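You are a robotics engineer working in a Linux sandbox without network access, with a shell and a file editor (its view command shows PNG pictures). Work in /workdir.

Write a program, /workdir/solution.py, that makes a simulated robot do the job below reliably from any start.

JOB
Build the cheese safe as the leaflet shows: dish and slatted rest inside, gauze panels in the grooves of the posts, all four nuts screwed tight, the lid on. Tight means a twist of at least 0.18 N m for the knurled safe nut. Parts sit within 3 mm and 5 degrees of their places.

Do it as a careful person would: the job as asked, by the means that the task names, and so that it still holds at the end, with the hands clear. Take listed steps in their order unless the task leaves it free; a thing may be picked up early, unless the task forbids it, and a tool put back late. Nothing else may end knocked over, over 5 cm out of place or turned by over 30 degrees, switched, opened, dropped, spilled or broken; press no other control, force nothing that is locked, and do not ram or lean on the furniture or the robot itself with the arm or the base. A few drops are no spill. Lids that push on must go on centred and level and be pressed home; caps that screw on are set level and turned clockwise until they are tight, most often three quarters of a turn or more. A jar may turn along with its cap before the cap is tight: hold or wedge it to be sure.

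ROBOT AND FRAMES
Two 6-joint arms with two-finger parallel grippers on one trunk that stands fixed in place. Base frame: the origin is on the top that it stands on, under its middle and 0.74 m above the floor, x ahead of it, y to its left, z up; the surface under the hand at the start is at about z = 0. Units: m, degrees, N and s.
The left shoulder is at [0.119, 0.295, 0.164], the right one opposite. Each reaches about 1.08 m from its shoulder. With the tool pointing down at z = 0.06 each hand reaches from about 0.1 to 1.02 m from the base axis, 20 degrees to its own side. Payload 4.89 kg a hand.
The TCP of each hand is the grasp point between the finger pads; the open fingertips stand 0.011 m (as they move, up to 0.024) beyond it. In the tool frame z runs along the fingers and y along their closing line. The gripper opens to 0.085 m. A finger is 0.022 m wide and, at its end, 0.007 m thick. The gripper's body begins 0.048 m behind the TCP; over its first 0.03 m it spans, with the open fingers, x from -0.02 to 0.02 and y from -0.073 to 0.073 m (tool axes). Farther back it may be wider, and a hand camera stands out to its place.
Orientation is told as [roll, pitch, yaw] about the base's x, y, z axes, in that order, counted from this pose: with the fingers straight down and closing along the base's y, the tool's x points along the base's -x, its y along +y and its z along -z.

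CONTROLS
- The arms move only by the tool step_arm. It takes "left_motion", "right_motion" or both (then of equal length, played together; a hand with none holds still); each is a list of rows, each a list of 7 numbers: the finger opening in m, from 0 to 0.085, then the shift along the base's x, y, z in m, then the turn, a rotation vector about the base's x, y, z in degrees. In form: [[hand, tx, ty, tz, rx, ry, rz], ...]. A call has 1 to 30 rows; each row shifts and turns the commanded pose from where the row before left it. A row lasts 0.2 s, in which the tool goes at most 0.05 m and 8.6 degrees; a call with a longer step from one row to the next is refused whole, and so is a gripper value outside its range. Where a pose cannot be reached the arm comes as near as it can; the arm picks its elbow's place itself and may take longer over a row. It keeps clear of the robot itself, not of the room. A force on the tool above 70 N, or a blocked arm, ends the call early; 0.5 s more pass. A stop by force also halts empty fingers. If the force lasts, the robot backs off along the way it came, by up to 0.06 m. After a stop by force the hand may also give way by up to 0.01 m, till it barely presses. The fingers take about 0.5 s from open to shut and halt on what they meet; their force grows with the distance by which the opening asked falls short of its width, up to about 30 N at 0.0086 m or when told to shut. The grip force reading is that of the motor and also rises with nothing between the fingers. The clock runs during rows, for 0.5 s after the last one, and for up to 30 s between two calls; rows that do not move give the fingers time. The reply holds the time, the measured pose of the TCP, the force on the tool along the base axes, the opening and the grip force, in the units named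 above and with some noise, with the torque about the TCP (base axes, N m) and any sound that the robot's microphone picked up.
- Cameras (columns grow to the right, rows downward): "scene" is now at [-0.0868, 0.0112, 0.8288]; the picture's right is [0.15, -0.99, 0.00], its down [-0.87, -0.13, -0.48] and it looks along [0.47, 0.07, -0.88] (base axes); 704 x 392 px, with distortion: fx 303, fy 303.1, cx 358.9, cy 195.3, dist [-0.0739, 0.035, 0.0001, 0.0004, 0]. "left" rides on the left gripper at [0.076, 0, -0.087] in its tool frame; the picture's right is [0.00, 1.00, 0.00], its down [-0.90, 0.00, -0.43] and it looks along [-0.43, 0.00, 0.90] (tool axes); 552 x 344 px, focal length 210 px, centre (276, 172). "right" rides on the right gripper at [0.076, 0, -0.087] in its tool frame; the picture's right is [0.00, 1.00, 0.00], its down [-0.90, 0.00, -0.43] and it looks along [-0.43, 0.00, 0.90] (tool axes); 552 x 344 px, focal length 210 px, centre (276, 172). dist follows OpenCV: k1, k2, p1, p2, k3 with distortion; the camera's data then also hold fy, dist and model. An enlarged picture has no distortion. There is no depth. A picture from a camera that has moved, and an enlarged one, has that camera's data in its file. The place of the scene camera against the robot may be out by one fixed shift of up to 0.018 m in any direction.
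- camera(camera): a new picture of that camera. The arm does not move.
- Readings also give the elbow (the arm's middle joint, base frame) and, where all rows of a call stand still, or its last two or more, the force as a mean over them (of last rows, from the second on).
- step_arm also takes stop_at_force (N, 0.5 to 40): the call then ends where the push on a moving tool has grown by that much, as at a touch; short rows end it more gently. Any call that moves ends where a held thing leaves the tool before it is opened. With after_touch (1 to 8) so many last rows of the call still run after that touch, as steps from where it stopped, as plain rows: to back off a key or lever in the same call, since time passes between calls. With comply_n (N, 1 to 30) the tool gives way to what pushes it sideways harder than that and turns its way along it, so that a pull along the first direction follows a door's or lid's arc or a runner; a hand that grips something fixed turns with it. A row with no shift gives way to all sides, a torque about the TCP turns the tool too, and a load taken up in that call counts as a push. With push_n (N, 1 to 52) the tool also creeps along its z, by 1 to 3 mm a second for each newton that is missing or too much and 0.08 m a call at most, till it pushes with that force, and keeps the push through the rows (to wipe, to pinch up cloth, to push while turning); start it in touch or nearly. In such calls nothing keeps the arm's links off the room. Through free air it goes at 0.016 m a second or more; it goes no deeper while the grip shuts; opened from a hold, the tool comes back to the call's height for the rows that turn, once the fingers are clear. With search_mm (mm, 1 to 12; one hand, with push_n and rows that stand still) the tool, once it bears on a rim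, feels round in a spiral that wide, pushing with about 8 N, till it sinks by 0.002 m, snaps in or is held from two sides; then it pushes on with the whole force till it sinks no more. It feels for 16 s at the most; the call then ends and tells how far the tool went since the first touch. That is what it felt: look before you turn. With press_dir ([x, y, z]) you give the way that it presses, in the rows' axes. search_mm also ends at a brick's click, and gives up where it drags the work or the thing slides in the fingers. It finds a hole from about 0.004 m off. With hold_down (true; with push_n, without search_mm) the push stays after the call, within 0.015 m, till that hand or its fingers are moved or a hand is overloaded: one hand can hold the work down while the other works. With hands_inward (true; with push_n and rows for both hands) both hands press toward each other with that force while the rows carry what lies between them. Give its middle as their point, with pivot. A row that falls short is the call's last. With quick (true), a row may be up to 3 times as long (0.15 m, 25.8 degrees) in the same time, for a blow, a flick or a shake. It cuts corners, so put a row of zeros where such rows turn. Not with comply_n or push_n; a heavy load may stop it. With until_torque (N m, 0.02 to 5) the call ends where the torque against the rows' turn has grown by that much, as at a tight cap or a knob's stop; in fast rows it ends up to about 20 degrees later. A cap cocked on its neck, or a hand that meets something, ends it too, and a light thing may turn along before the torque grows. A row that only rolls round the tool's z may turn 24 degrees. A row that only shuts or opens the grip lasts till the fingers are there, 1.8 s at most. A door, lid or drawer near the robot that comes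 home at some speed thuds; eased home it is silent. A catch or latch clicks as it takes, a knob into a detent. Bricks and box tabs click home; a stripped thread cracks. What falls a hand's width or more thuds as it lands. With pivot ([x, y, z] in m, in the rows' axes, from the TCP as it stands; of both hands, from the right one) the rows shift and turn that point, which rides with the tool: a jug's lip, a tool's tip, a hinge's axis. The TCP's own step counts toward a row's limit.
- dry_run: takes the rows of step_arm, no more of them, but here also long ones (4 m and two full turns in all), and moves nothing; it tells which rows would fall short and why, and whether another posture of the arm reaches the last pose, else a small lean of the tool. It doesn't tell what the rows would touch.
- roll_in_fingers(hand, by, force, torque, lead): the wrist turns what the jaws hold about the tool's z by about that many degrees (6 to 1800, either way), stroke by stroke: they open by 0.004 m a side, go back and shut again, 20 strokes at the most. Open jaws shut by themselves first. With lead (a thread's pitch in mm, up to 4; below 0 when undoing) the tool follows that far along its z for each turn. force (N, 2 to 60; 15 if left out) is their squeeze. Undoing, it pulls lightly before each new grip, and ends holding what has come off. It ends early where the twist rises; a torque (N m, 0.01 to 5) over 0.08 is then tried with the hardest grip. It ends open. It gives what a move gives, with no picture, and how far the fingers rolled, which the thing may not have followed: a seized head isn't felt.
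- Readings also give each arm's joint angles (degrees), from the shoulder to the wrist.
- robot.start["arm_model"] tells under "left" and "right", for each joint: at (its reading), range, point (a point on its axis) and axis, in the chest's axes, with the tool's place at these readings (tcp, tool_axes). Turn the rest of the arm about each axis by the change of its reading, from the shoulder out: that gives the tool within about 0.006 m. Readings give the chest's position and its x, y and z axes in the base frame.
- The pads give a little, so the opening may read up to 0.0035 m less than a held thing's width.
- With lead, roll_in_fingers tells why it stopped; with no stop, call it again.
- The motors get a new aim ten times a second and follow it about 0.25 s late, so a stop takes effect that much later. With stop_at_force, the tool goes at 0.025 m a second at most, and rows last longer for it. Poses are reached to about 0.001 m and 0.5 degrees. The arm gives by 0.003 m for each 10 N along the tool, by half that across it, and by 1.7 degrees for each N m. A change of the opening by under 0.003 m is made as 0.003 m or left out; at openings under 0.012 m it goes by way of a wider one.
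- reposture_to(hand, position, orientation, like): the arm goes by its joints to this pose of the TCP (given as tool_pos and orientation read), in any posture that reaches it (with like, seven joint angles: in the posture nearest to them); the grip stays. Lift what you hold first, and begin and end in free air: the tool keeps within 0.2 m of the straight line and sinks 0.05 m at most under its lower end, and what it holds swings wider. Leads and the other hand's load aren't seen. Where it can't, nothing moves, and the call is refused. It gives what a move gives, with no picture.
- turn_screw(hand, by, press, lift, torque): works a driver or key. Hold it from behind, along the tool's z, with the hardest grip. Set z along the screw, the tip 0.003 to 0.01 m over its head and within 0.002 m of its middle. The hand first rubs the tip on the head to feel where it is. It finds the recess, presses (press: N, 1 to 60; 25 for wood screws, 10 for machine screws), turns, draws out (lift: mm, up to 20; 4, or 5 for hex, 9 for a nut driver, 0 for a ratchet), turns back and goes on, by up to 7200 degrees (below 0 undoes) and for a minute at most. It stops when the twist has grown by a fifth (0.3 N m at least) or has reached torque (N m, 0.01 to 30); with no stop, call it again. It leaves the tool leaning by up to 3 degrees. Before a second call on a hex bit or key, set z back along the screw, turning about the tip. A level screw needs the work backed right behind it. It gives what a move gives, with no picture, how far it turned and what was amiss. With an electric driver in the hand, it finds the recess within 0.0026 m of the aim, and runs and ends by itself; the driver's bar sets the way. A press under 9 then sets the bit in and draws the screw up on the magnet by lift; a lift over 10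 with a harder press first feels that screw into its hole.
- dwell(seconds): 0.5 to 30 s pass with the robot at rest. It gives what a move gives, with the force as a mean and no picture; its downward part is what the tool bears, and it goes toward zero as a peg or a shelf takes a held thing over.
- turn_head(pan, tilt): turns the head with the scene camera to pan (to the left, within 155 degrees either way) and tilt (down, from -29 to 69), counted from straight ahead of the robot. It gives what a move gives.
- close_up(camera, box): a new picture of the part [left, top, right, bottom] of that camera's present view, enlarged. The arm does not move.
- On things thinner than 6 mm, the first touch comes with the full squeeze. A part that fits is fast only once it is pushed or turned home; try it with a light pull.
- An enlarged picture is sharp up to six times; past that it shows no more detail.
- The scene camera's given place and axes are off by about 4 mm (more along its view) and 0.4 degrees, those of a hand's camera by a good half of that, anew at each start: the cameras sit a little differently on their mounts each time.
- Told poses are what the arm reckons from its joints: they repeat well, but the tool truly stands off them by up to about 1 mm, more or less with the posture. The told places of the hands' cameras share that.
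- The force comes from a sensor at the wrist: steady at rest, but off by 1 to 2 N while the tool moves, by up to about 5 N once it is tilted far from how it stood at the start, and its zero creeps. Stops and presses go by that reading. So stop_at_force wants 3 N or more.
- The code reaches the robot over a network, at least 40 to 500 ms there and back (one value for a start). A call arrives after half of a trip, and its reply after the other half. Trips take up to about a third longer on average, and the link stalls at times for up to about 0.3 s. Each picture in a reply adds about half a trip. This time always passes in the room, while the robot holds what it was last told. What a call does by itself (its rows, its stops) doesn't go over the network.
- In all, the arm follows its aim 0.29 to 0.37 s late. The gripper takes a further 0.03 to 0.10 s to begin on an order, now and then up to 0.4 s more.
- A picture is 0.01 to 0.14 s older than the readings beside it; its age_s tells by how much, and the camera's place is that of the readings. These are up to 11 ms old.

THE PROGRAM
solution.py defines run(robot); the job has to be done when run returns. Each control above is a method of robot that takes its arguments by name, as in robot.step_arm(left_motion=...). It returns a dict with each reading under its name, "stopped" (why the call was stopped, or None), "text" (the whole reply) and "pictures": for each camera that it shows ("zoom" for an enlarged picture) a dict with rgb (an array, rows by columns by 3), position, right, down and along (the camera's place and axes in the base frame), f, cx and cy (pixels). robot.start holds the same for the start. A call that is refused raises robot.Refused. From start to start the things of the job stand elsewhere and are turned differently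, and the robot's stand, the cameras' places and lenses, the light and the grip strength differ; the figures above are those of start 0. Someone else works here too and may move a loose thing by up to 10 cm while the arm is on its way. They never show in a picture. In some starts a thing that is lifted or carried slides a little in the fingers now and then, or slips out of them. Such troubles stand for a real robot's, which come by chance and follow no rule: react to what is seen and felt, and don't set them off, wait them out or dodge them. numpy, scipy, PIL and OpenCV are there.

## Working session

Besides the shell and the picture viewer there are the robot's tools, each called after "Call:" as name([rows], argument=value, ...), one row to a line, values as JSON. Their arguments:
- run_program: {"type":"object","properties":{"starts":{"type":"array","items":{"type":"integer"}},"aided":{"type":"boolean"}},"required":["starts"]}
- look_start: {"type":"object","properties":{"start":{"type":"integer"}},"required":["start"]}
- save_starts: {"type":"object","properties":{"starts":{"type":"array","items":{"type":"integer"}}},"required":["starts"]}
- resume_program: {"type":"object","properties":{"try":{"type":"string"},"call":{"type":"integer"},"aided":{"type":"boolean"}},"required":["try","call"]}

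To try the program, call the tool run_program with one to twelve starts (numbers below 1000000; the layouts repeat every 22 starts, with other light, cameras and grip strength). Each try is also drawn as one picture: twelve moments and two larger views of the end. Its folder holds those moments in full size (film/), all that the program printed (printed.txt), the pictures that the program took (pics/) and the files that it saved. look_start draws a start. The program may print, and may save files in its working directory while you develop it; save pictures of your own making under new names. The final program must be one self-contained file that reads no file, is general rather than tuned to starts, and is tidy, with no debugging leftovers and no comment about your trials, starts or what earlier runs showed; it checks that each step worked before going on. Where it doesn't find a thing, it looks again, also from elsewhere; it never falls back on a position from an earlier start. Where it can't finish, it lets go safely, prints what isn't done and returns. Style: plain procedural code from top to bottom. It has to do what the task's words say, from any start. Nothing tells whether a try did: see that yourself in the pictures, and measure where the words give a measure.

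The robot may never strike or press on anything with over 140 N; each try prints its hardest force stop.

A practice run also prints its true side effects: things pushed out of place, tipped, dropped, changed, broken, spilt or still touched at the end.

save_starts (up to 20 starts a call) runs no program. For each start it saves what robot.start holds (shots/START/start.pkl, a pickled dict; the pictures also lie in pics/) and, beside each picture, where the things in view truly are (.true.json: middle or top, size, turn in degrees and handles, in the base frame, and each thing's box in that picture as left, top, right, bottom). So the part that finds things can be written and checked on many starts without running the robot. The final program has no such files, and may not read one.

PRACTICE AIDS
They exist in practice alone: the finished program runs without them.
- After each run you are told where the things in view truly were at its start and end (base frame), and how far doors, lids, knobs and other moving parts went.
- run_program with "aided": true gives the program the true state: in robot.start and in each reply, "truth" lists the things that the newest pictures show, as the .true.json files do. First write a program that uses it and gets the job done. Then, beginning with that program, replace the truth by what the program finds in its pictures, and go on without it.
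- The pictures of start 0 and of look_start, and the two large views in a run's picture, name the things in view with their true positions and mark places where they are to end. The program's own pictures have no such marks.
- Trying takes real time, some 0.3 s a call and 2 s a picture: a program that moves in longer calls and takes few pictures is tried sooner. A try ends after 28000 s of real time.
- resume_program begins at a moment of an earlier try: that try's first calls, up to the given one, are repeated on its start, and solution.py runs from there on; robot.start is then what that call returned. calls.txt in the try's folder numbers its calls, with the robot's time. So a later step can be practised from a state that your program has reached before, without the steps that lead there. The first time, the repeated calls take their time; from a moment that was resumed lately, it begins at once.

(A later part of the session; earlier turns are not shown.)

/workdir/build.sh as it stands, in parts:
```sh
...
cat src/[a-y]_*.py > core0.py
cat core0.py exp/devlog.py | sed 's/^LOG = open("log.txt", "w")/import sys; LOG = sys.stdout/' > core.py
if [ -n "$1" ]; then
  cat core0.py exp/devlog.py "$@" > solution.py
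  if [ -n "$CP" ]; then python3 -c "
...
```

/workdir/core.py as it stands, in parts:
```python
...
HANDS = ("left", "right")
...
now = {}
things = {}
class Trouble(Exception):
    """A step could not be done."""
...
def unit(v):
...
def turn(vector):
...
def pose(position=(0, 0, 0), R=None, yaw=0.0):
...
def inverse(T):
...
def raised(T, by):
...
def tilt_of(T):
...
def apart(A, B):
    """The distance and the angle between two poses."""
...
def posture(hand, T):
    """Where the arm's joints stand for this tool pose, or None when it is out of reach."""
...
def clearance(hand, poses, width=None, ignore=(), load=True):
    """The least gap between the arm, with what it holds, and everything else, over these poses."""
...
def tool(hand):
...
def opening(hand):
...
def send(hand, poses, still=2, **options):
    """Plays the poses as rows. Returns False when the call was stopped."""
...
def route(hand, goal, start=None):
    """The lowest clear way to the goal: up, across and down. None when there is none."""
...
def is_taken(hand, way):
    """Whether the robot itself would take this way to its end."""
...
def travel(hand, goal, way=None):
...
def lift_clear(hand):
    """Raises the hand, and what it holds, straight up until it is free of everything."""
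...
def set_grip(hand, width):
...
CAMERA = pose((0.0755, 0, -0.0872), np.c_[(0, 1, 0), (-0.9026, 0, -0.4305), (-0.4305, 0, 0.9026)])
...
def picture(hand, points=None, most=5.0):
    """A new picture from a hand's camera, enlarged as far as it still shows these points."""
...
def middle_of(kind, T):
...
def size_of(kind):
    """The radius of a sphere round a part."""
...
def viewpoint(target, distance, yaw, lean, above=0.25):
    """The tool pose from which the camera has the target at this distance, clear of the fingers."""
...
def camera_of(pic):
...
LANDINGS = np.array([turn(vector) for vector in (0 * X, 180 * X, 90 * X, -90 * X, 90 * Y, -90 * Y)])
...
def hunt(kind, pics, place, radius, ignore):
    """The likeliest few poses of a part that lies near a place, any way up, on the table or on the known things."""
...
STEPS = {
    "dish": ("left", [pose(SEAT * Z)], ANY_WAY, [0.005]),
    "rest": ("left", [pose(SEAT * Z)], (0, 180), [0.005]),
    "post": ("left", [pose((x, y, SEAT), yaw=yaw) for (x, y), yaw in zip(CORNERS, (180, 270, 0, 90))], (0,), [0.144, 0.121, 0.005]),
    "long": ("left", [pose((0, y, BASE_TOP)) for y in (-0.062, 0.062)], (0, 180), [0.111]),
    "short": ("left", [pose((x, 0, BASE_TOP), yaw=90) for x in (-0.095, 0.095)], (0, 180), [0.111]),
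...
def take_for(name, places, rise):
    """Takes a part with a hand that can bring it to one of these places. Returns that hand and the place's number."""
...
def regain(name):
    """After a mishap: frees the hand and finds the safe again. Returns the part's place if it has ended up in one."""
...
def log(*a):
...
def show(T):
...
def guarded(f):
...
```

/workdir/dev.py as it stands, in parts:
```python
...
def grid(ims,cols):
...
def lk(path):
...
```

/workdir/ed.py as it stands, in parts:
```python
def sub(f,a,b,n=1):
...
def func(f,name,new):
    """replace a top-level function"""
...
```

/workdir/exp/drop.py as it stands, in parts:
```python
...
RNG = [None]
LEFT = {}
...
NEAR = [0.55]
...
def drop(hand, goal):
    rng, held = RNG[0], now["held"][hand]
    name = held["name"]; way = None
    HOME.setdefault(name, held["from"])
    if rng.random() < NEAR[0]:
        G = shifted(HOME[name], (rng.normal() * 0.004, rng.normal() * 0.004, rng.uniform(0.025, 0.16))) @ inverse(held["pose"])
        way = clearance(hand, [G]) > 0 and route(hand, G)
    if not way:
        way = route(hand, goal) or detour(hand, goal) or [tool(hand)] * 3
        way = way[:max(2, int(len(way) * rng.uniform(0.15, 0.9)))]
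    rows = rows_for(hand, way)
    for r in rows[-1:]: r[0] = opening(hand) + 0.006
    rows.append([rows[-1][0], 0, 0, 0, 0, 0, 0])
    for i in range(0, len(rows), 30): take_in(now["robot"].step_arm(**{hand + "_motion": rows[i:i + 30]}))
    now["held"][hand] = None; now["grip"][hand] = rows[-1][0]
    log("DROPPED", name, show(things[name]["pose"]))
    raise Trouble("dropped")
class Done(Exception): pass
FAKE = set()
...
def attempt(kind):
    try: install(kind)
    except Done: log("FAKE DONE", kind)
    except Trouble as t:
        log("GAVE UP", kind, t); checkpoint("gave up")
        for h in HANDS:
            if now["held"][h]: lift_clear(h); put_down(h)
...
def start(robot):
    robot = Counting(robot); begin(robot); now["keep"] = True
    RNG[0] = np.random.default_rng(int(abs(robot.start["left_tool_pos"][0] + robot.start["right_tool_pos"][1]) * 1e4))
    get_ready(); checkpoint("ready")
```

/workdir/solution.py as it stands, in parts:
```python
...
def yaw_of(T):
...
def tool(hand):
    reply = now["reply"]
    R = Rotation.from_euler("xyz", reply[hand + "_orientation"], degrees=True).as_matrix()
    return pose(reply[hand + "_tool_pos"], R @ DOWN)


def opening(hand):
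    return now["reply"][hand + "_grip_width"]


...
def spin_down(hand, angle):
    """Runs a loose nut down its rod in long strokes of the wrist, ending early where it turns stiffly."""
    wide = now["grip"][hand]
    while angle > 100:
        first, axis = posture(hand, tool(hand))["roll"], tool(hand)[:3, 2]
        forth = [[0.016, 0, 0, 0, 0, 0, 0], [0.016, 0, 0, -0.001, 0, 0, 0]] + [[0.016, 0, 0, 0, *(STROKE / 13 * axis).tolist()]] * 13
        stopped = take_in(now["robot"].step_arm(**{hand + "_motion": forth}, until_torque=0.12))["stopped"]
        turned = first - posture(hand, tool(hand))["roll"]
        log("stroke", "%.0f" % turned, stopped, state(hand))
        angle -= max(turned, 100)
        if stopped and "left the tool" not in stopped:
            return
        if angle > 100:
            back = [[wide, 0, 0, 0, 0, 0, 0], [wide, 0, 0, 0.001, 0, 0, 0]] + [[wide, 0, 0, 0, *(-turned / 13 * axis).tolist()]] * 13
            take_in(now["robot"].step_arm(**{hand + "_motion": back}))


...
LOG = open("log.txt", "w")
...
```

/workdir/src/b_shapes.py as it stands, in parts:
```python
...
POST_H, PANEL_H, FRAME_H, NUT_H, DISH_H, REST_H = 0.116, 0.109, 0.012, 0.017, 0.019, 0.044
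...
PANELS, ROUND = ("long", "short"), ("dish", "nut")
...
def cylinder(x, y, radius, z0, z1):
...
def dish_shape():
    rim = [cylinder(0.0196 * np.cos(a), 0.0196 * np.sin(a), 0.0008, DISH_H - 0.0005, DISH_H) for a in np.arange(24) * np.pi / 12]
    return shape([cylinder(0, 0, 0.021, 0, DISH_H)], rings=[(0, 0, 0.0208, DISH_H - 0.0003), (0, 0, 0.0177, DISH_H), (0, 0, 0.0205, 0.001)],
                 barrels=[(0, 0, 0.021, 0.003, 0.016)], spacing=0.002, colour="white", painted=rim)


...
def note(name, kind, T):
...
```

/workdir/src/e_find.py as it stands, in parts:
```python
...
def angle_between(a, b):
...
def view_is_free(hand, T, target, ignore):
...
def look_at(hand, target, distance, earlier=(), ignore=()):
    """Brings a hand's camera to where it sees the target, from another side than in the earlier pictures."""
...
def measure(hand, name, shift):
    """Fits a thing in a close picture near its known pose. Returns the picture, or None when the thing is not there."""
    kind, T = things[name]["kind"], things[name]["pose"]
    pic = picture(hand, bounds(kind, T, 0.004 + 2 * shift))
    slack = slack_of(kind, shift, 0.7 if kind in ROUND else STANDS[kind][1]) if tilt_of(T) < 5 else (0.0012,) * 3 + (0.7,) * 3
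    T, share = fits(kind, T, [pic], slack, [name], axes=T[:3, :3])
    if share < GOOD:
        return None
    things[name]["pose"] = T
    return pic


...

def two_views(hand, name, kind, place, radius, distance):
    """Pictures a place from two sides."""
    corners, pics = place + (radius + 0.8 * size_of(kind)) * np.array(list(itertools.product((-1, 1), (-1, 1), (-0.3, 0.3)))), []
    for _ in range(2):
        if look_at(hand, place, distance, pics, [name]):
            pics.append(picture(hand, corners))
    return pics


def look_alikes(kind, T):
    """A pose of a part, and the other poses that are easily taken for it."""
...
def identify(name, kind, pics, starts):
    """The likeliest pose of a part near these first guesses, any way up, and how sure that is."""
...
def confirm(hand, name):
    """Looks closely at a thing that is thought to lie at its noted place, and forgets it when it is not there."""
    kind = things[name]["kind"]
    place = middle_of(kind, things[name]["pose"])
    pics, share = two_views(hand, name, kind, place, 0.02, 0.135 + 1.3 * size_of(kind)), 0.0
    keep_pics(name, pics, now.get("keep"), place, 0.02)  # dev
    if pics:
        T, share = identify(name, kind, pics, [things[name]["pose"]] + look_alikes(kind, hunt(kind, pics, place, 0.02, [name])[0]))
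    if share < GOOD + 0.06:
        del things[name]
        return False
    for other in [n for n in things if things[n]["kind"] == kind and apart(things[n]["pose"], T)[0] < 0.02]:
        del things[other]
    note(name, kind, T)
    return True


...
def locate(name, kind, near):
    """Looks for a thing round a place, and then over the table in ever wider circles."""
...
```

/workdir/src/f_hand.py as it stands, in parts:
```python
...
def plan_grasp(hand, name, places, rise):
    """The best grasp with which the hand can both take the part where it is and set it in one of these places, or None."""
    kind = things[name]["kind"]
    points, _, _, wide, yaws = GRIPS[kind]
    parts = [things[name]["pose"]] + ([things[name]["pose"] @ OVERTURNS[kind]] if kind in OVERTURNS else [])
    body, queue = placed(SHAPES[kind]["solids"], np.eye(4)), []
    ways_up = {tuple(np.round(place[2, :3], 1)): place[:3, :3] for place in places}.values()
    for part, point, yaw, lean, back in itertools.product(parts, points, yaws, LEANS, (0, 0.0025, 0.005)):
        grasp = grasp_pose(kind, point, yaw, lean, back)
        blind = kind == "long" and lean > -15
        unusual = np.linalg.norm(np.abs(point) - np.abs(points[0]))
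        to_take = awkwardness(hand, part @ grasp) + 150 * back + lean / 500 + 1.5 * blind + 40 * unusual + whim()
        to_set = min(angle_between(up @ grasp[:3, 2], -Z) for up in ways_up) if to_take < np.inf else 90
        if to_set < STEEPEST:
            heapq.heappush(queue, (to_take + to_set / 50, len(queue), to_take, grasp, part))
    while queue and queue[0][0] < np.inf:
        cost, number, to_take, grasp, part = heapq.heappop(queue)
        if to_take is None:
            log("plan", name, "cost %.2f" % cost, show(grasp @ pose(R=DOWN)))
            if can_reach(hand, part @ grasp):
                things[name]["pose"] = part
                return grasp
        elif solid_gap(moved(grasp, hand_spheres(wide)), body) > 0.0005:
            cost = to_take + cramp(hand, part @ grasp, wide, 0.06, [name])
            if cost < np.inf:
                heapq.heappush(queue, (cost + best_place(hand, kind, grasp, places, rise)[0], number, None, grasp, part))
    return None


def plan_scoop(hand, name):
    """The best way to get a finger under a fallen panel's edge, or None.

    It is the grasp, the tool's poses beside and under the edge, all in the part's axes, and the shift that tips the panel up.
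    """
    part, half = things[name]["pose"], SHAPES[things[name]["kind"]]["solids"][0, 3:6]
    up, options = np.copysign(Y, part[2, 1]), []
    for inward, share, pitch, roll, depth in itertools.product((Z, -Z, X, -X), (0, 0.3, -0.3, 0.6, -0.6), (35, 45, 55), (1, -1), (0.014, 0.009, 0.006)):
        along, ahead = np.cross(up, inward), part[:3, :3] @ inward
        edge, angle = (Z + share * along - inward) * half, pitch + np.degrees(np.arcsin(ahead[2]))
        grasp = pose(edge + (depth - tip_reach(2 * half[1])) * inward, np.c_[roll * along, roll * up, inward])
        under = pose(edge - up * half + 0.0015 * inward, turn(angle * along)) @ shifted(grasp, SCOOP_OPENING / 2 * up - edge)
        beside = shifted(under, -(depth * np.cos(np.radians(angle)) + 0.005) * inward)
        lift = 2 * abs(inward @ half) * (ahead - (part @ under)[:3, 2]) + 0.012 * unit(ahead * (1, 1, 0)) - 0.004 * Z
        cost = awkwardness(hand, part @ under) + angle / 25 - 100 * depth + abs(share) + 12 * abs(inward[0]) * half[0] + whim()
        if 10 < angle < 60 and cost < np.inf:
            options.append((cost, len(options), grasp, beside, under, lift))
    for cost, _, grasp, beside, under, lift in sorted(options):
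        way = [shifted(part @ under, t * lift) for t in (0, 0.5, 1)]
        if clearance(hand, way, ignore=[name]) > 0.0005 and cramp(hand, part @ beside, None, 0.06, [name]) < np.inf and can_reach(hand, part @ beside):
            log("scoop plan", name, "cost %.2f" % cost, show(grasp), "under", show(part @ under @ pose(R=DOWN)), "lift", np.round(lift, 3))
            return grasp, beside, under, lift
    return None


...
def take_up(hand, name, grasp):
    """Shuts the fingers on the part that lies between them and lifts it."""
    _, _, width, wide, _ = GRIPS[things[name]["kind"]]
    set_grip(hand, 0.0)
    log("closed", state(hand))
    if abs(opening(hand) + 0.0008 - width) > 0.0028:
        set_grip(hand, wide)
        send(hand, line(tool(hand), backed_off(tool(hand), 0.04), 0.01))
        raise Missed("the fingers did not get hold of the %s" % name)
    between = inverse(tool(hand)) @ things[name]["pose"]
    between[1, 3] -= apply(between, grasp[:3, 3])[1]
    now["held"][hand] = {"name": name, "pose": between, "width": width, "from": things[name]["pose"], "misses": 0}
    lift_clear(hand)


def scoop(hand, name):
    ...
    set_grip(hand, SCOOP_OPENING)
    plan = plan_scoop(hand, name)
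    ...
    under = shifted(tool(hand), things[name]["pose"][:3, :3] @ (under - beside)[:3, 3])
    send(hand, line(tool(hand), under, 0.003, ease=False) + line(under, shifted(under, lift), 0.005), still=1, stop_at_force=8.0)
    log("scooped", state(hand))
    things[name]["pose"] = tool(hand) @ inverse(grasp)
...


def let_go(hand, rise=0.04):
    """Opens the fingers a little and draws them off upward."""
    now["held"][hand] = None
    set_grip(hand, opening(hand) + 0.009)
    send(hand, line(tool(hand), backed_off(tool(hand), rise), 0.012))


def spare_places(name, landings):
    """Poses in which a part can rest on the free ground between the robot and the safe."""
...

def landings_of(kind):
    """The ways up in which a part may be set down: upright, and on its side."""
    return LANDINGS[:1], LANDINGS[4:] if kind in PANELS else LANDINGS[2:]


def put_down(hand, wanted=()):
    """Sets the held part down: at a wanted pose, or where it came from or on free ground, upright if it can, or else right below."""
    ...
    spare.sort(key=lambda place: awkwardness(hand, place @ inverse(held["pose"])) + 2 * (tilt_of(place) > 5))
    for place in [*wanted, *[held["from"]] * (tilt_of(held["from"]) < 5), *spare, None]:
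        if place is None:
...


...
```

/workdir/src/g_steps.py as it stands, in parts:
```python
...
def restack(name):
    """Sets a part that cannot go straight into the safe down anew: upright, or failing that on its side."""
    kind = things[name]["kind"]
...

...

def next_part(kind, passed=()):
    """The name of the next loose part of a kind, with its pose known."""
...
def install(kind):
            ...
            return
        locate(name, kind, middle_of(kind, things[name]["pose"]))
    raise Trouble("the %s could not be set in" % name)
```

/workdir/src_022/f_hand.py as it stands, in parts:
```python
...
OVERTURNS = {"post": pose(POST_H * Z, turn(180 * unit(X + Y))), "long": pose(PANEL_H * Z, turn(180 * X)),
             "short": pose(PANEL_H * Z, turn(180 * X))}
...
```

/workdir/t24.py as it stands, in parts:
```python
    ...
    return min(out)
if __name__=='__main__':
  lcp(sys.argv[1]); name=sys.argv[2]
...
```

```bash
cd /workdir && sed -n 183,190p runs/036_start234/calls.txt | cut -c1-300; grep -E 'closed|at grasp' runs/036_start234/log.txt | cut -c1-220; ls runs/036_start234/pics | tail -5; cat > t33.py <<'E'
import sys,glob
from dev import *
from core import *
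ims=[]
for f in sys.argv[1:]:
    P=lk(glob.glob(f)[0])
    for p in P: ims.append(p['rgb'][:,:,::-1].copy())
cv2.imwrite('v/a.png',grid(ims,2))
E
python3 t33.py 'runs/036_start234/k_010*' 'runs/036_start234/k_013*' 'runs/036_start236/k_001*' 'runs/036_start236/k_002*'; sed -n 80,200p dev.py
```

```text
183 377.1 s step_arm
184 377.3 s close_up
185 378.9 s step_arm
186 382.8 s step_arm
187 388.7 s step_arm
188 390.0 s step_arm
189 392.3 s step_arm
190 393.6 s step_arm
 145.1 at grasp long 0 [-0.7 -0.7 0.7 | 0.1 -0.2 0.2] tool [375.4 481.7 124.7 | 1.9 -15.3 89.2] F [0.7, 0.2, -0.2] T [-0.02, 0.11, 0.02] w 0.0221 g 0
 146.4 closed tool [375.7 481.7 124.8 | 1.7 -15.3 89.4] F [2.0, 0.6, 0.2] T [-0.07, 0.0, 0.06] w 0.0060 g 23
 251.4 at grasp long 0 [-0.1 0.3 -0.9 | -0.0 -0.0 0.2] tool [451.9 481.2 125.7 | 4.1 -14.7 88.8] F [0.9, 0.1, 0.3] T [-0.01, 0.15, 0.02] w 0.0221 g 0
 253.1 closed tool [451.8 481.1 126.3 | 4.5 -14.6 89.0] F [0.0, -0.5, 2.7] T [-0.02, 0.28, -0.17] w 0.0065 g 24
 303.6 at grasp long 0 [0.7 -0.3 0.8 | -0.0 -0.2 0.3] tool [366.9 468.2 119.4 | -20.5 -26.0 99.2] F [-0.2, -0.6, -0.1] T [0.1, 0.01, -0.02] w 0.0221 g 0
 309.5 closed tool [366.0 468.1 120.0 | -19.8 -25.5 98.9] F [-3.3, -0.6, 3.0] T [-0.01, 0.35, -0.01] w 0.0132 g 25
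 382.8 at grasp long 0 [0.5 0.5 0.6 | 0.2 -0.2 -0.1] tool [372.2 481.2 124.4 | -7.4 -14.6 93.7] F [0.6, -0.1, 0.0] T [0.02, 0.11, 0.0] w 0.0216 g 0
 388.7 closed tool [372.6 481.3 125.1 | -7.7 -14.6 93.9] F [3.0, -0.6, 0.0] T [0.03, -0.2, 0.08] w 0.0132 g 25
 519.2 at grasp long 0 [-0.5 0.5 -0.2 | -0.3 -0.1 0.0] tool [376.4 467.4 126.5 | -11.6 -27.6 97.0] F [0.5, -0.8, 0.8] T [0.06, 0.13, 0.01] w 0.0221 g 0
 525.1 closed tool [376.2 468.2 126.8 | -11.6 -27.5 96.7] F [-1.2, -1.5, 0.8] T [0.13, 0.28, -0.15] w 0.0125 g 24
 666.7 at grasp long 0 [-0.4 -0.0 1.0 | -0.1 0.1 0.2] tool [371.6 482.2 127.2 | -6.8 -14.6 93.2] F [0.0, -0.1, -0.3] T [0.06, 0.03, -0.03] w 0.0223 g 0
 672.6 closed tool [372.4 482.2 127.9 | -7.4 -14.6 93.8] F [2.6, -0.9, 0.1] T [0.1, -0.13, 0.06] w 0.0127 g 25
404_left.png
408_zoom.json
408_zoom.png
411_zoom.json
411_zoom.png
        if n in KIND:
            for t in L:
                if any(k==KIND[n] and np.linalg.norm(T[:2,3]-t['centre'][:2])<.004 for k,T,_ in out): continue
                out.append((KIND[n],core.pose((*t['centre'][:2],t['centre'][2]-t['size'][2]/2),yaw=t['yaw']),t['tilt']))
    return out
def rpics(run,s):
    out=[]
    for f in sorted(glob.glob(f'/workdir/runs/{run}_start{s}/pics/*.png')):
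        if '/000_' in f: continue
        d=json.load(open(f[:-4]+'.json')); out.append(f)
    return out
def lcp(path):
    d=pickle.load(open(path,'rb')); setup()
    core.things.clear(); core.things.update(d["things"]); r=core.now['reply']; core.now.update(d['now']); core.now['reply']=d.get('reply',r)
    if d['cloth']: core.SHAPES['cloth']=d['cloth']
    core.SHAPES['safe']=core.merged([('base',np.eye(4)),*core.now['built'].values()])
    return d['extra']
def ldata(d):
    cps=sorted(glob.glob(d+'/cp_*.pkl'),key=lambda f:int(f.split('_')[-1][:-4])); lcp(cps[-1])
    D=pickle.load(open(d+'/data.pkl','rb')); G={}
    for e in D:
        p=e['pic']; p['log']=np.log(p['rgb'].astype(np.float32)+8); p['blurred']={}
        e['truth']=e['truth']['things'] if isinstance(e['truth'],dict) else e['truth']
        G.setdefault(e['label'],[]).append(e)
    return G
def use(e):
    core.things.clear(); core.things.update({n:t for n,t in e['things'].items() if not n.startswith(('junk','brass'))})
    if e['table'] is not None: core.now['table',e['pic']['hand']]=e['table']
def lk(path):
    lcp(path); P=pickle.load(open(path,'rb'))['pics']
    for p in P:
        p['rgb']=cv2.imdecode(p['jpg'],1)[:,:,::-1].copy(); p['log']=np.log(p['rgb'].astype(np.float32)+8); p['blurred']={}
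    return P
```

View /workdir/v/a.png

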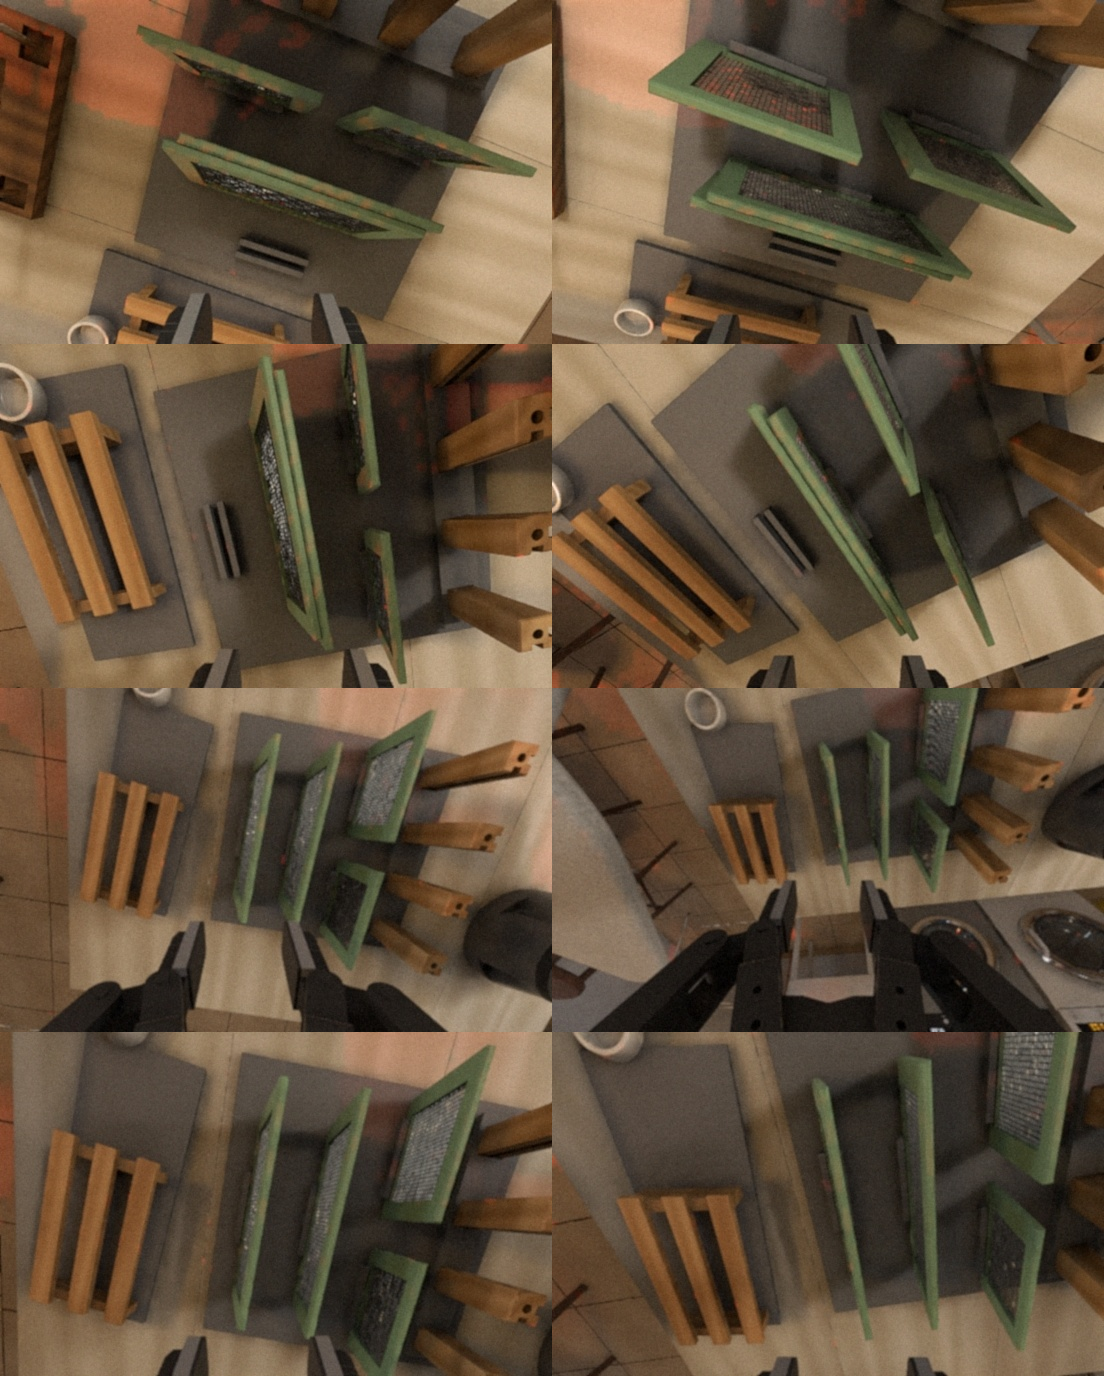

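```bash
cd /workdir && cat ed.py && python3 - <<'E'
from ed import *
sub('f_hand.py','''    for place in [*wanted, *[held["from"]] * (tilt_of(held["from"]) < 5), *spare, None]:''',
'''    home = [things[held["name"]]["from"]] if tilt_of(things[held["name"]]["from"]) < 5 else []
    for place in [*wanted, *home, *spare, None]:''')
sub('f_hand.py','''    now["held"][hand] = {"name": name, "pose": between, "width": width, "from": things[name]["pose"], "misses": 0}
''','''    now["held"][hand] = {"name": name, "pose": between, "width": width, "misses": 0}
    things[name]["from"] = things[name]["pose"]
''')
sub('f_hand.py','''        if 10 < angle < 60 and cost < np.inf:''','''        if 10 < angle < 60 and abs(part[2, :3] @ along) < 0.25 and abs(part[2, 1]) > 0.85 and cost < np.inf:''')
sub('f_hand.py','''still=1, stop_at_force=8.0)
    log("scooped"''','''still=1, stop_at_force=6.0)
    log("scooped"''')
sub('b_shapes.py','''    rim = [cylinder(0.0196 * np.cos(a), 0.0196 * np.sin(a), 0.0008, DISH_H - 0.0005, DISH_H) for a in np.arange(24) * np.pi / 12]
''','''    rims = [cylinder(radius * np.cos(a), radius * np.sin(a), 0.0008, z, z + 0.0005)
            for a in np.arange(24) * np.pi / 12 for radius, z in ((0.0196, DISH_H - 0.0005), (0.016, 0))]
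''')
sub('b_shapes.py','painted=rim)','painted=rims)')
func('e_find.py','look_at','''def look_at(hand, target, distance, earlier=(), ignore=(), face=None):
    """Brings a hand's camera to where it sees the target: from another side than in the earlier pictures, and a face not edge-on."""
    roll, options = posture(hand, tool(hand))["roll"], []
    for farther, lean, yaw in itertools.product((0, 0.05), (10, -12, 34, 52), range(-180, 180, 20)):
        T = viewpoint(target, distance + farther, yaw, lean)
        p, ray = posture(hand, T), (T @ CAMERA)[:3, 3] - target
        if p and all(angle_between(ray, camera_of(pic)[:3, 3] - target) > 21 for pic in earlier):
            cost = abs(p["roll"] - roll) / 120 + abs(p["roll"]) / 300 + abs(lean - 10) / 40 + 30 * farther
            edge_on = 0.0 if face is None else max(0.35 - abs(unit(ray) @ face), 0)
            options.append((cost + 6 * edge_on + 5 * (not view_is_free(hand, T, target, ignore)), T))
    for _, T in sorted(options, key=lambda option: option[0]):
        way = clearance(hand, [T]) > 0.015 and route(hand, T)
        if way and is_taken(hand, way):
            return send(hand, way)
    return False
''')
func('e_find.py','two_views','''def two_views(hand, name, kind, place, radius, distance, face=None):
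    """Pictures a place from two sides."""
    corners, pics = place + (radius + 0.8 * size_of(kind)) * np.array(list(itertools.product((-1, 1), (-1, 1), (-0.3, 0.3)))), []
    for _ in range(2):
        if look_at(hand, place, distance, pics, [name], face):
            pics.append(picture(hand, corners))
    return pics
''')
sub('e_find.py','''    kind = things[name]["kind"]
    place = middle_of(kind, things[name]["pose"])
    pics, share = two_views(hand, name, kind, place, 0.02, 0.135 + 1.3 * size_of(kind)), 0.0
''','''    kind, T = things[name]["kind"], things[name]["pose"]
    place, share = middle_of(kind, T), 0.0
    pics = two_views(hand, name, kind, place, 0.02, 0.135 + 1.3 * size_of(kind), T[:3, 1] if kind in PANELS else None)
''')
sub('e_find.py','''        T, share = identify(name, kind, pics, [things[name]["pose"]] + look_alikes(kind, hunt(kind, pics, place, 0.02, [name])[0]))
''','''        noted = [T @ pose(R=turn(lean * X)) for lean in ((0, -7, 7) if kind in PANELS else (0,))]
        T, share = identify(name, kind, pics, noted + look_alikes(kind, hunt(kind, pics, place, 0.02, [name])[0]))
''')
sub('e_find.py','''if things[n]["kind"] == kind and apart(things[n]["pose"], T)[0] < 0.02]:''','''if things[n]["kind"] == kind and np.linalg.norm(middle_of(kind, things[n]["pose"]) - middle_of(kind, T)) < 0.015]:''')
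sub('g_steps.py','''        locate(name, kind, middle_of(kind, things[name]["pose"]))
    raise Trouble("the %s could not be set in" % name)''','''        find_again(name)
    raise Trouble("the %s could not be set in" % name)''')
sub('g_steps.py','''def next_part(kind, passed=()):''','''def find_again(name):
    """Looks for a part anew: if it has not been carried far, first where it last rested."""
    kind, last = things[name]["kind"], things[name]["pose"]
    note(name, kind, things[name].get("from", last))
    if np.hypot(*(things[name]["pose"] - last)[:2, 3]) > 0.04 or not confirm(now["working"], name):
        locate(name, kind, middle_of(kind, last))


def next_part(kind, passed=()):''')
E
grep -n '"from"' src/*.py exp/*.py
```

```text
def sub(f,a,b,n=1):
    p='/workdir/src/'+f; s=open(p).read()
    assert s.count(a)>=1,(f,a[:60],s.count(a))
    assert n!=1 or s.count(a)==1,(f,a[:60],s.count(a))
    open(p,'w').write(s.replace(a,b))
def func(f,name,new):
    """replace a top-level function"""
    import re
    p='/workdir/src/'+f; s=open(p).read()
    a=s.index('def '+name+'('); m=re.search(r'\n\n\n(?=\S)|\n*\Z',s[a:])
    b=a+m.start()
    if new.strip(): s=s[:a]+new.strip('\n')+s[b:]
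    else: s=s[:a]+s[b:].lstrip('\n')
    open(p,'w').write(s)
src/f_hand.py:188:    things[name]["from"] = things[name]["pose"]
src/f_hand.py:238:    home = [things[held["name"]]["from"]] if tilt_of(things[held["name"]]["from"]) < 5 else []
src/g_steps.py:196:    note(name, kind, things[name].get("from", last))
exp/c1.py:50:    log("TRUTH", name, {k: t[k] for k in t if k not in ("name", "box", "size")}, "from", np.round(last, 3))
exp/drop.py:11:    HOME.setdefault(name, held["from"])
```

```bash
cd /workdir && python3 - <<'E'
from ed import *
sub('f_hand.py','''    now["held"][hand] = None
    set_grip(hand, opening(hand) + 0.009)''','''    del things[now["held"][hand]["name"]]["from"]
    now["held"][hand] = None
    set_grip(hand, opening(hand) + 0.009)''')
E
sed -i 's/HOME.setdefault(name, held\["from"\])/HOME[name] = things[name]["from"]/; s/rng.normal() \* 0.004, rng.normal() \* 0.004/rng.normal() * 0.001, rng.normal() * 0.001/' exp/drop.py
cat t28.py
cat > exp/p3.py <<'E'
DROPS = {}
LIMIT = 640
_set_in = set_in
def set_in(name):
    if now["reply"]["clock"] > LIMIT: raise Done()
    if things[name]["kind"] not in PANELS and LEFT.get(name) == 0 and tilt_of(things[name]["pose"]) < 5: raise Done()
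    return _set_in(name)
def flip(kind):
    rng = RNG[0]; name = next_part(kind)
    for tilt in (122, 115, 105):
        places = [raised(p, 0.03) for p in spare_places(name, [turn(s * tilt * Y) for s in (1, -1)])]
        hand, k = take_for(name, places, 0.02)
        if hand: break
    else:
        log("NO FLIP", kind); return
    travel(hand, places[k] @ inverse(now["held"][hand]["pose"]))
    now["held"][hand] = None; set_grip(hand, opening(hand) + 0.01)
    log("DROPPED flipped", tilt, name, show(things[name]["pose"]))
    regain(name); find_again(name)
    for n in [n for n in things if things[n]["kind"] == kind and n != name]: ASIDE[n] = 1
    LEFT[name] = 0; FIRST[:] = [name]
    attempt(kind); ASIDE.clear()
ASIDE, FIRST = {}, []
_next_part = next_part
def next_part(kind, passed=()):
    if FIRST: return FIRST.pop()
    if passed and ASIDE: return None
    return _next_part(kind, passed)
def run(robot):
    def body():
        start(robot); rng = RNG[0]
        FAKE.update(STEPS)
        items = ["flip nut", str(rng.choice(["flip dish", "flip dish", "flip rest", "frame", "lid"])), str(rng.choice(["long", "long", "short"])), "frame", "lid", "flip nut"]
        for item in items:
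            if now["reply"]["clock"] > LIMIT - 110: break
            log("MODE", item); LEFT.clear(); DROPS.clear(); now.update(leeway=0.0, missed=0)
            try:
                if item[:4] == "flip": flip(item[5:])
                else:
                    DROPS[item] = 1; NEAR[0] = 0.9 if item in PANELS else 0.4; attempt(item)
            except Exception as t:
                log("HARNESS", traceback.format_exc())
                for h in HANDS:
                    if now["held"][h]: lift_clear(h); put_down(h)
    guarded(body)
E
```

```text
from t24 import *
import time
class R:
    def dry_run(s,**k): return {'text':'ok'}
for cp,name,rm in (('runs/034_start232/cp_221.pkl','post 4',('post 5','post 6','post 7')),('runs/034_start224/cp_347.pkl','post 5',('post 6','post 7'))):
  for lw in LEEWAYS:
    lcp(cp); now['robot']=R(); now['leeway']=lw
    for n in rm: things.pop(n)
    t=time.time()
    places=[things['safe']['pose']@p for p in free_places('post')]
    print(cp,lw,[plan_grasp('left',name,P,r) is not None for P,r in ((places,.174),*[(spare_places(name,l),.04) for l in landings_of('post')])],time.time()-t)
lcp('runs/034_start232/cp_378.pkl'); hand='left'; places=free_places('post'); goal=aim(hand,places[1],.17)
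for now['leeway'] in LEEWAYS: print(route(hand,goal) is not None, detour(hand,goal) is not None)
```

```bash
cd /workdir && ./build.sh exp/drop.py exp/p3.py && cat > fake.py <<'E'
"""kinematic fake robot for code-path tests: exec's solution.py with vision stubbed"""
import sys, pickle, re, numpy as np, time
from scipy.spatial.transform import Rotation
def load(cp):
    G={'__name__':'sol'}; src=open('/workdir/solution.py').read().replace('LOG = open("log.txt", "w")','import sys; LOG = sys.stdout')
    exec(compile(src,'solution.py','exec'),G)
    d=pickle.load(open(cp,'rb')); now=G['now']; things=G['things']
    things.update(d['things']); now.update(d['now']); now['reply']=dict(d['reply'])
    now.setdefault('missed',0); now.setdefault('chance',np.random.default_rng(0)); now.setdefault('leeway',0.)
    if d['cloth']: G['SHAPES']['cloth']=d['cloth']
    G['SHAPES']['safe']=G['merged']([('base',np.eye(4)),*now['built'].values()])
    class R:
        n=0
        class Refused(Exception): pass
        def dry_run(s,**k): return {'text':'ok'}
        def step_arm(s,**k):
            r=dict(now['reply']); r['stopped']=None
            for h in ('left','right'):
                rows=k.get(h+'_motion')
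                if rows is None: continue
                assert 0<len(rows)<=30,len(rows)
                p=np.array(r[h+'_tool_pos'],float); Q=Rotation.from_euler('xyz',r[h+'_orientation'],degrees=True)
                for row in rows:
                    assert np.linalg.norm(row[1:4])<=0.0501 and (np.linalg.norm(row[4:])<=8.61 or 'until_torque' in k or len(rows)==15),row
                    p=p+row[1:4]; Q=Rotation.from_rotvec(row[4:],degrees=True)*Q
                w=rows[-1][0]
                if w==0:
                    near=min((t for t in things.values() if t['kind'] in G['GRIPS']),key=lambda t:np.linalg.norm(G['middle_of'](t['kind'],t['pose'])-p)-0.8*G['size_of'](t['kind']))
                    w=G['GRIPS'][near['kind']][2] if not now['held'][h] else now['held'][h]['width']
                r[h+'_tool_pos']=p.tolist(); r[h+'_orientation']=Q.as_euler('xyz',degrees=True).tolist(); r[h+'_grip_width']=w
                r['clock']+=0.2*len(rows)+0.7
            return r
    now['robot']=R()
    G['measure']=lambda *a,**k: True
    G['confirm']=lambda hand,name: True
    G['checkpoint']=lambda *a,**k: None
    G['_locate']=lambda *a: None
    return G
E
cat > t34.py <<'E'
from fake import *
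import glob
for s in sys.argv[1:]:
  for kind,name in (('nut','nut 1'),('dish','dish'),('rest','rest')):
    G=load(sorted(glob.glob(f'runs/036_start{s}/cp_*'),key=lambda f:int(f.split('_')[-1][:-4]))[0]); globals().update({k:v for k,v in G.items() if k[:2]!='__'})
    RNG[0]=np.random.default_rng(0); FAKE.update(STEPS); G['LIMIT']=5000
    T=things[name]['pose']; m=middle_of(kind,T)
    things[name]['pose']=pose(m,turn(yaw_of(T)*Z)@turn(180*X))@pose(-middle_of(kind,np.eye(4)))
    LEFT[name]=0; FIRST[:]=[name]; ASIDE[0]=1; t=time.time()
    print('==',s,kind); attempt(kind); print('cpu',time.time()-t, show(things[name]['pose']))
E
python3 t34.py 222 233 2>&1 | grep -v -E 'Gimbal|return "|closed' | cut -c1-170
```

```text
== 222 nut
 154.9 STUCK nut 1 [252.8 -334.2 17.0 | 180.0 0.0 0.0]
 154.9 LEEWAY 0.004
 168.1 STUCK nut 1 [252.8 -334.2 17.0 | 180.0 0.0 0.0]
 168.1 LEEWAY 0.009
 181.3 STUCK nut 1 [252.8 -334.2 17.0 | 180.0 0.0 0.0]
 181.3 LEEWAY 0.009
 181.3 GAVE UP nut no hand can take the nut 1
cpu 20.305158138275146 [252.8 -334.2 17.0 | 180.0 0.0 0.0]
== 222 dish
 138.2 plan dish cost 1.87 [2.3 -13.2 -1.5 | 180.0 -40.0 -80.0]
 145.5 at grasp dish [0.0 0.0 0.0 | 0.0 0.0 -0.0] tool [567.2 384.4 27.9 | -0.0 40.0 80.0] F [0.6, -0.4, -0.3] T [0.07, 0.11, 0.0] w 0.0580 g 28
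 164.5 plan dish cost 2.44 [2.3 -13.2 30.5 | 0.0 -40.0 100.0]
 173.0 at grasp dish [0.0 0.0 0.0 | -0.0 0.0 0.0] tool [253.2 31.6 30.2 | 15.3 49.0 -33.3] F [0.6, -0.4, -0.3] T [0.07, 0.11, 0.0] w 0.0580 g 28
 186.4 FAKE DONE dish
cpu 6.892785549163818 [240.0 48.1 -4.0 | -0.0 0.0 -135.0]
Traceback (most recent call last):
  File "/workdir/t34.py", line 7, in <module>
    T=things[name]['pose']; m=middle_of(kind,T)
      ~~~~~~^^^^^^
KeyError: 'rest'
```

```bash
cd /workdir && python3 - <<'E'
from ed import *
func('f_hand.py','landings_of','''def landings_of(kind):
    """The ways up in which a part may be set down, the best first: upright, on its side, upside down."""
    return [LANDINGS[:1], LANDINGS[4:] if kind in PANELS else LANDINGS[2:]] + [LANDINGS[1:2]] * (kind not in OVERTURNS)
''')
sub('g_steps.py','''down anew: upright, or failing that on its side."""''','''down anew on free ground, as near upright as the hand can turn it."""''')
E
./build.sh exp/drop.py exp/p3.py; nproc; cat > t34.py <<'E'
from fake import *
import glob,io,contextlib,warnings
warnings.filterwarnings('ignore')
from multiprocessing import Pool
def job(a):
    d,kind,i=a
    buf=io.StringIO()
    with contextlib.redirect_stdout(buf):
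        G=load(sorted(glob.glob(d+'/cp_*'),key=lambda f:int(f.split('_')[-1][:-4]))[0]); globals().update({k:v for k,v in G.items() if k[:2]!='__'})
        RNG[0]=np.random.default_rng(0); FAKE.update(STEPS); G['LIMIT']=5000
        names=[n for n in things if things[n]['kind']==kind]
        if i>=len(names): return
        name=names[i]
        T=things[name]['pose']; m=middle_of(kind,T)+0.004*Z
        things[name]['pose']=pose(m,turn(yaw_of(T)*Z)@turn(180*X))@pose(-middle_of(kind,np.eye(4)))
        LEFT[name]=0; FIRST[:]=[name]; ASIDE[0]=1; t=time.time()
        attempt(kind)
    o=buf.getvalue()
    return d[-12:],name,np.round(m,3),'plans',re.findall(r'cost ([\d.]+)',o),'LEEWAY' in o, re.findall(r'TROUBLE.*|GAVE.*|FAKE DONE',o),'cpu %.0f'%(time.time()-t)
if __name__=='__main__':
    J=[(d,k,i) for d in sorted(glob.glob('runs/036_start*')) for k,n in (('nut',4),('dish',1),('rest',1)) for i in range(n)]
    with Pool(int(sys.argv[1])) as p:
        for r in p.imap(job,J):
            if r: print(*r,flush=True)
E
OMP_NUM_THREADS=1 timeout 550 python3 t34.py $(nproc) 2>&1 | cut -c1-170
```

```text
2
036_start177 nut 0 [ 0.259 -0.42   0.012] plans ['2.47', '3.96', '3.40'] False ['FAKE DONE'] cpu 21
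036_start177 nut 1 [ 0.27  -0.35   0.012] plans ['4.30', '2.69'] False ['FAKE DONE'] cpu 9
036_start177 nut 2 [ 0.214 -0.404  0.012] plans ['4.21', '3.40'] False ['FAKE DONE'] cpu 8
036_start177 nut 3 [ 0.096 -0.29   0.012] plans ['2.53', '2.58'] False ['FAKE DONE'] cpu 19
036_start177 dish [0.552 0.241 0.019] plans ['1.86', '2.48'] False ['FAKE DONE'] cpu 9
036_start177 rest [0.6   0.5   0.031] plans ['1.99', '2.50'] False ['FAKE DONE'] cpu 10
036_start179 nut 0 [ 0.322 -0.404  0.012] plans ['4.26', '2.69'] False ['FAKE DONE'] cpu 9
036_start179 nut 1 [ 0.265 -0.404  0.012] plans ['4.47', '2.30'] False ['FAKE DONE'] cpu 9
036_start179 nut 2 [ 0.322 -0.35   0.012] plans ['4.29', '2.69'] False ['FAKE DONE'] cpu 10
036_start179 nut 3 [ 0.098 -0.274  0.012] plans ['2.25', '2.02'] False ['FAKE DONE'] cpu 15
036_start179 dish [0.639 0.27  0.023] plans ['1.75', '4.24'] False ['FAKE DONE'] cpu 8
036_start179 rest [0.652 0.487 0.027] plans ['2.10', '2.06'] False ['FAKE DONE'] cpu 6
036_start186 nut 0 [ 0.326 -0.296  0.012] plans ['4.08', '1.69', '4.11', '2.08', '2.31', '2.55', '2.68'] False ['FAKE DONE'] cpu 27
036_start186 nut 1 [ 0.248 -0.309  0.012] plans ['4.39', '1.08', '2.57'] False ['FAKE DONE'] cpu 14
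036_start186 nut 2 [ 0.318 -0.25   0.012] plans ['4.41', '1.08', '2.57'] False ['FAKE DONE'] cpu 15
036_start186 nut 3 [ 0.156 -0.139  0.012] plans ['2.36', '2.04'] False ['FAKE DONE'] cpu 14
036_start186 dish [0.601 0.343 0.023] plans ['1.67', '2.43'] False ['FAKE DONE'] cpu 5
036_start222 nut 0 [ 0.211 -0.303  0.012] plans ['4.41', '1.08', '2.57'] False ['FAKE DONE'] cpu 13
036_start222 nut 1 [ 0.253 -0.334  0.012] plans ['4.38', '1.08', '2.57'] False ['FAKE DONE'] cpu 9
036_start222 nut 2 [ 0.268 -0.25   0.012] plans ['4.42', '1.08', '2.57'] False ['FAKE DONE'] cpu 10
036_start222 nut 3 [ 0.146 -0.162  0.012] plans ['2.29', '2.04'] False ['FAKE DONE'] cpu 12
036_start222 dish [0.565 0.371 0.021] plans ['1.71', '2.44'] False ['FAKE DONE'] cpu 5
036_start233 nut 0 [ 0.218 -0.302  0.012] plans ['4.41', '1.08', '2.57'] False ['FAKE DONE'] cpu 13
036_start233 nut 1 [ 0.275 -0.302  0.012] plans ['4.07', '1.70', '4.08', '0.56', '2.04'] False ['FAKE DONE'] cpu 20
036_start233 nut 2 [ 0.2   -0.257  0.012] plans ['4.44', '1.08', '2.57'] False ['FAKE DONE'] cpu 13
036_start233 nut 3 [ 0.259 -0.25   0.012] plans ['4.42', '1.08', '2.57'] False ['FAKE DONE'] cpu 16
036_start233 dish [0.568 0.365 0.02 ] plans ['1.71', '2.43'] False ['FAKE DONE'] cpu 6
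036_start234 nut 0 [ 0.272 -0.303  0.012] plans ['4.39', '1.08', '2.56'] False ['FAKE DONE'] cpu 12
036_start234 nut 1 [ 0.369 -0.342  0.012] plans ['2.61', '2.51', '2.64', '3.33', '3.46', '1.13', '2.77'] False ['FAKE DONE'] cpu 30
036_start234 nut 2 [ 0.203 -0.337  0.012] plans ['3.12', '2.56'] False ['FAKE DONE'] cpu 4
036_start234 dish [0.593 0.342 0.022] plans ['2.11', '2.43'] False ['FAKE DONE'] cpu 5
036_start234 rest [0.562 0.454 0.033] plans ['1.89', '1.98'] False ['FAKE DONE'] cpu 4
036_start235 nut 0 [ 0.161 -0.374  0.012] plans ['2.29', '2.03'] False ['FAKE DONE'] cpu 6
036_start235 nut 1 [ 0.321 -0.497  0.012] plans ['4.13', '3.35'] False ['FAKE DONE'] cpu 7
036_start235 nut 2 [ 0.275 -0.489  0.012] plans ['4.12', '3.35'] False ['FAKE DONE'] cpu 6
036_start235 nut 3 [ 0.389 -0.232  0.012] plans ['3.78', '3.35'] False ['FAKE DONE'] cpu 8
036_start235 rest [0.628 0.387 0.026] plans ['2.39', '1.29', '1.67', '2.30', '2.76', '3.22', '1.44', '1.81', '3.00', '1.29', '1.67', '2.30', '2.76', '3.22', '1.44', '1.81
036_start236 nut 0 [ 0.323 -0.403  0.012] plans ['4.19', '1.20', '2.55'] False ['FAKE DONE'] cpu 13
036_start236 nut 1 [ 0.15  -0.324  0.012] plans ['2.30', '2.03'] False ['FAKE DONE'] cpu 10
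036_start236 nut 2 [ 0.235 -0.483  0.012] plans ['2.00', '3.88', '2.30'] False ['FAKE DONE'] cpu 27
036_start236 nut 3 [ 0.323 -0.456  0.012] plans ['4.15', '2.30'] False ['FAKE DONE'] cpu 8
036_start236 rest [0.627 0.381 0.033] plans ['1.72', '1.27', '1.65', '2.21', '2.67', '3.13', '1.46', '1.83', '2.76', '2.87', '1.27', '1.65', '2.21', '2.67', '3.13', '1.46
036_start238 nut 0 [ 0.322 -0.351  0.012] plans ['4.33', '1.06', '2.57'] False ['FAKE DONE'] cpu 10
036_start238 nut 1 [ 0.26  -0.363  0.012] plans ['1.70', '4.13', '0.40', '2.03'] False ['FAKE DONE'] cpu 23
036_start238 nut 2 [ 0.162 -0.217  0.012] plans ['2.26', '2.03'] False ['FAKE DONE'] cpu 14
036_start238 nut 3 [ 0.441 -0.087  0.012] plans ['4.24', '1.06', '2.57'] False ['FAKE DONE'] cpu 19
036_start238 dish [0.619 0.349 0.02 ] plans ['1.76', '2.46'] False ['FAKE DONE'] cpu 10
036_start239 nut 0 [ 0.27  -0.451  0.012] plans ['4.13', '3.35'] False ['FAKE DONE'] cpu 12
036_start239 nut 1 [ 0.189 -0.498  0.012] plans ['4.09', '3.35'] False ['FAKE DONE'] cpu 11
036_start239 nut 2 [ 0.27  -0.503  0.012] plans ['4.11', '3.35'] False ['FAKE DONE'] cpu 11
036_start239 nut 3 [ 0.143 -0.315  0.012] plans ['2.56', '0.93', '2.55'] False ['FAKE DONE'] cpu 27
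036_start239 rest [0.576 0.283 0.032] plans ['1.90', '2.95', '3.41', '1.99', '2.26', '2.56', '2.79', '3.08', '3.42', '1.87', '2.14', '2.33', '2.34', '2.38', '2.61', '2.72
036_start240 nut 0 [ 0.271 -0.4    0.012] plans ['4.41', '2.31'] False ['FAKE DONE'] cpu 11
036_start240 nut 1 [ 0.215 -0.401  0.012] plans ['4.40', '2.31'] False ['FAKE DONE'] cpu 7
036_start240 nut 2 [ 0.271 -0.347  0.012] plans ['4.30', '2.69'] False ['FAKE DONE'] cpu 8
036_start240 nut 3 [ 0.134 -0.218  0.012] plans ['2.39', '2.03'] False ['FAKE DONE'] cpu 16
036_start240 rest [0.586 0.422 0.029] plans ['2.06', '1.98'] False ['FAKE DONE'] cpu 6
036_start241 nut 0 [ 0.221 -0.397  0.012] plans ['4.15', '4.92', '4.57', '7.07', '7.86', '5.33', '8.00', '5.30', '6.32', '11.01', '8.36', '12.78', '12.45', '17.00', '17.0
036_start241 nut 1 [ 0.177 -0.465  0.012] plans ['3.35'] True ['GAVE UP nut no hand can take the nut 1'] cpu 21
036_start241 nut 2 [ 0.22  -0.449  0.012] plans ['4.12', '2.30'] False ['FAKE DONE'] cpu 5
036_start241 rest [0.543 0.373 0.033] plans ['2.10', '2.15', '2.46', '2.58', '2.95', '3.02'] False ['FAKE DONE'] cpu 6
```

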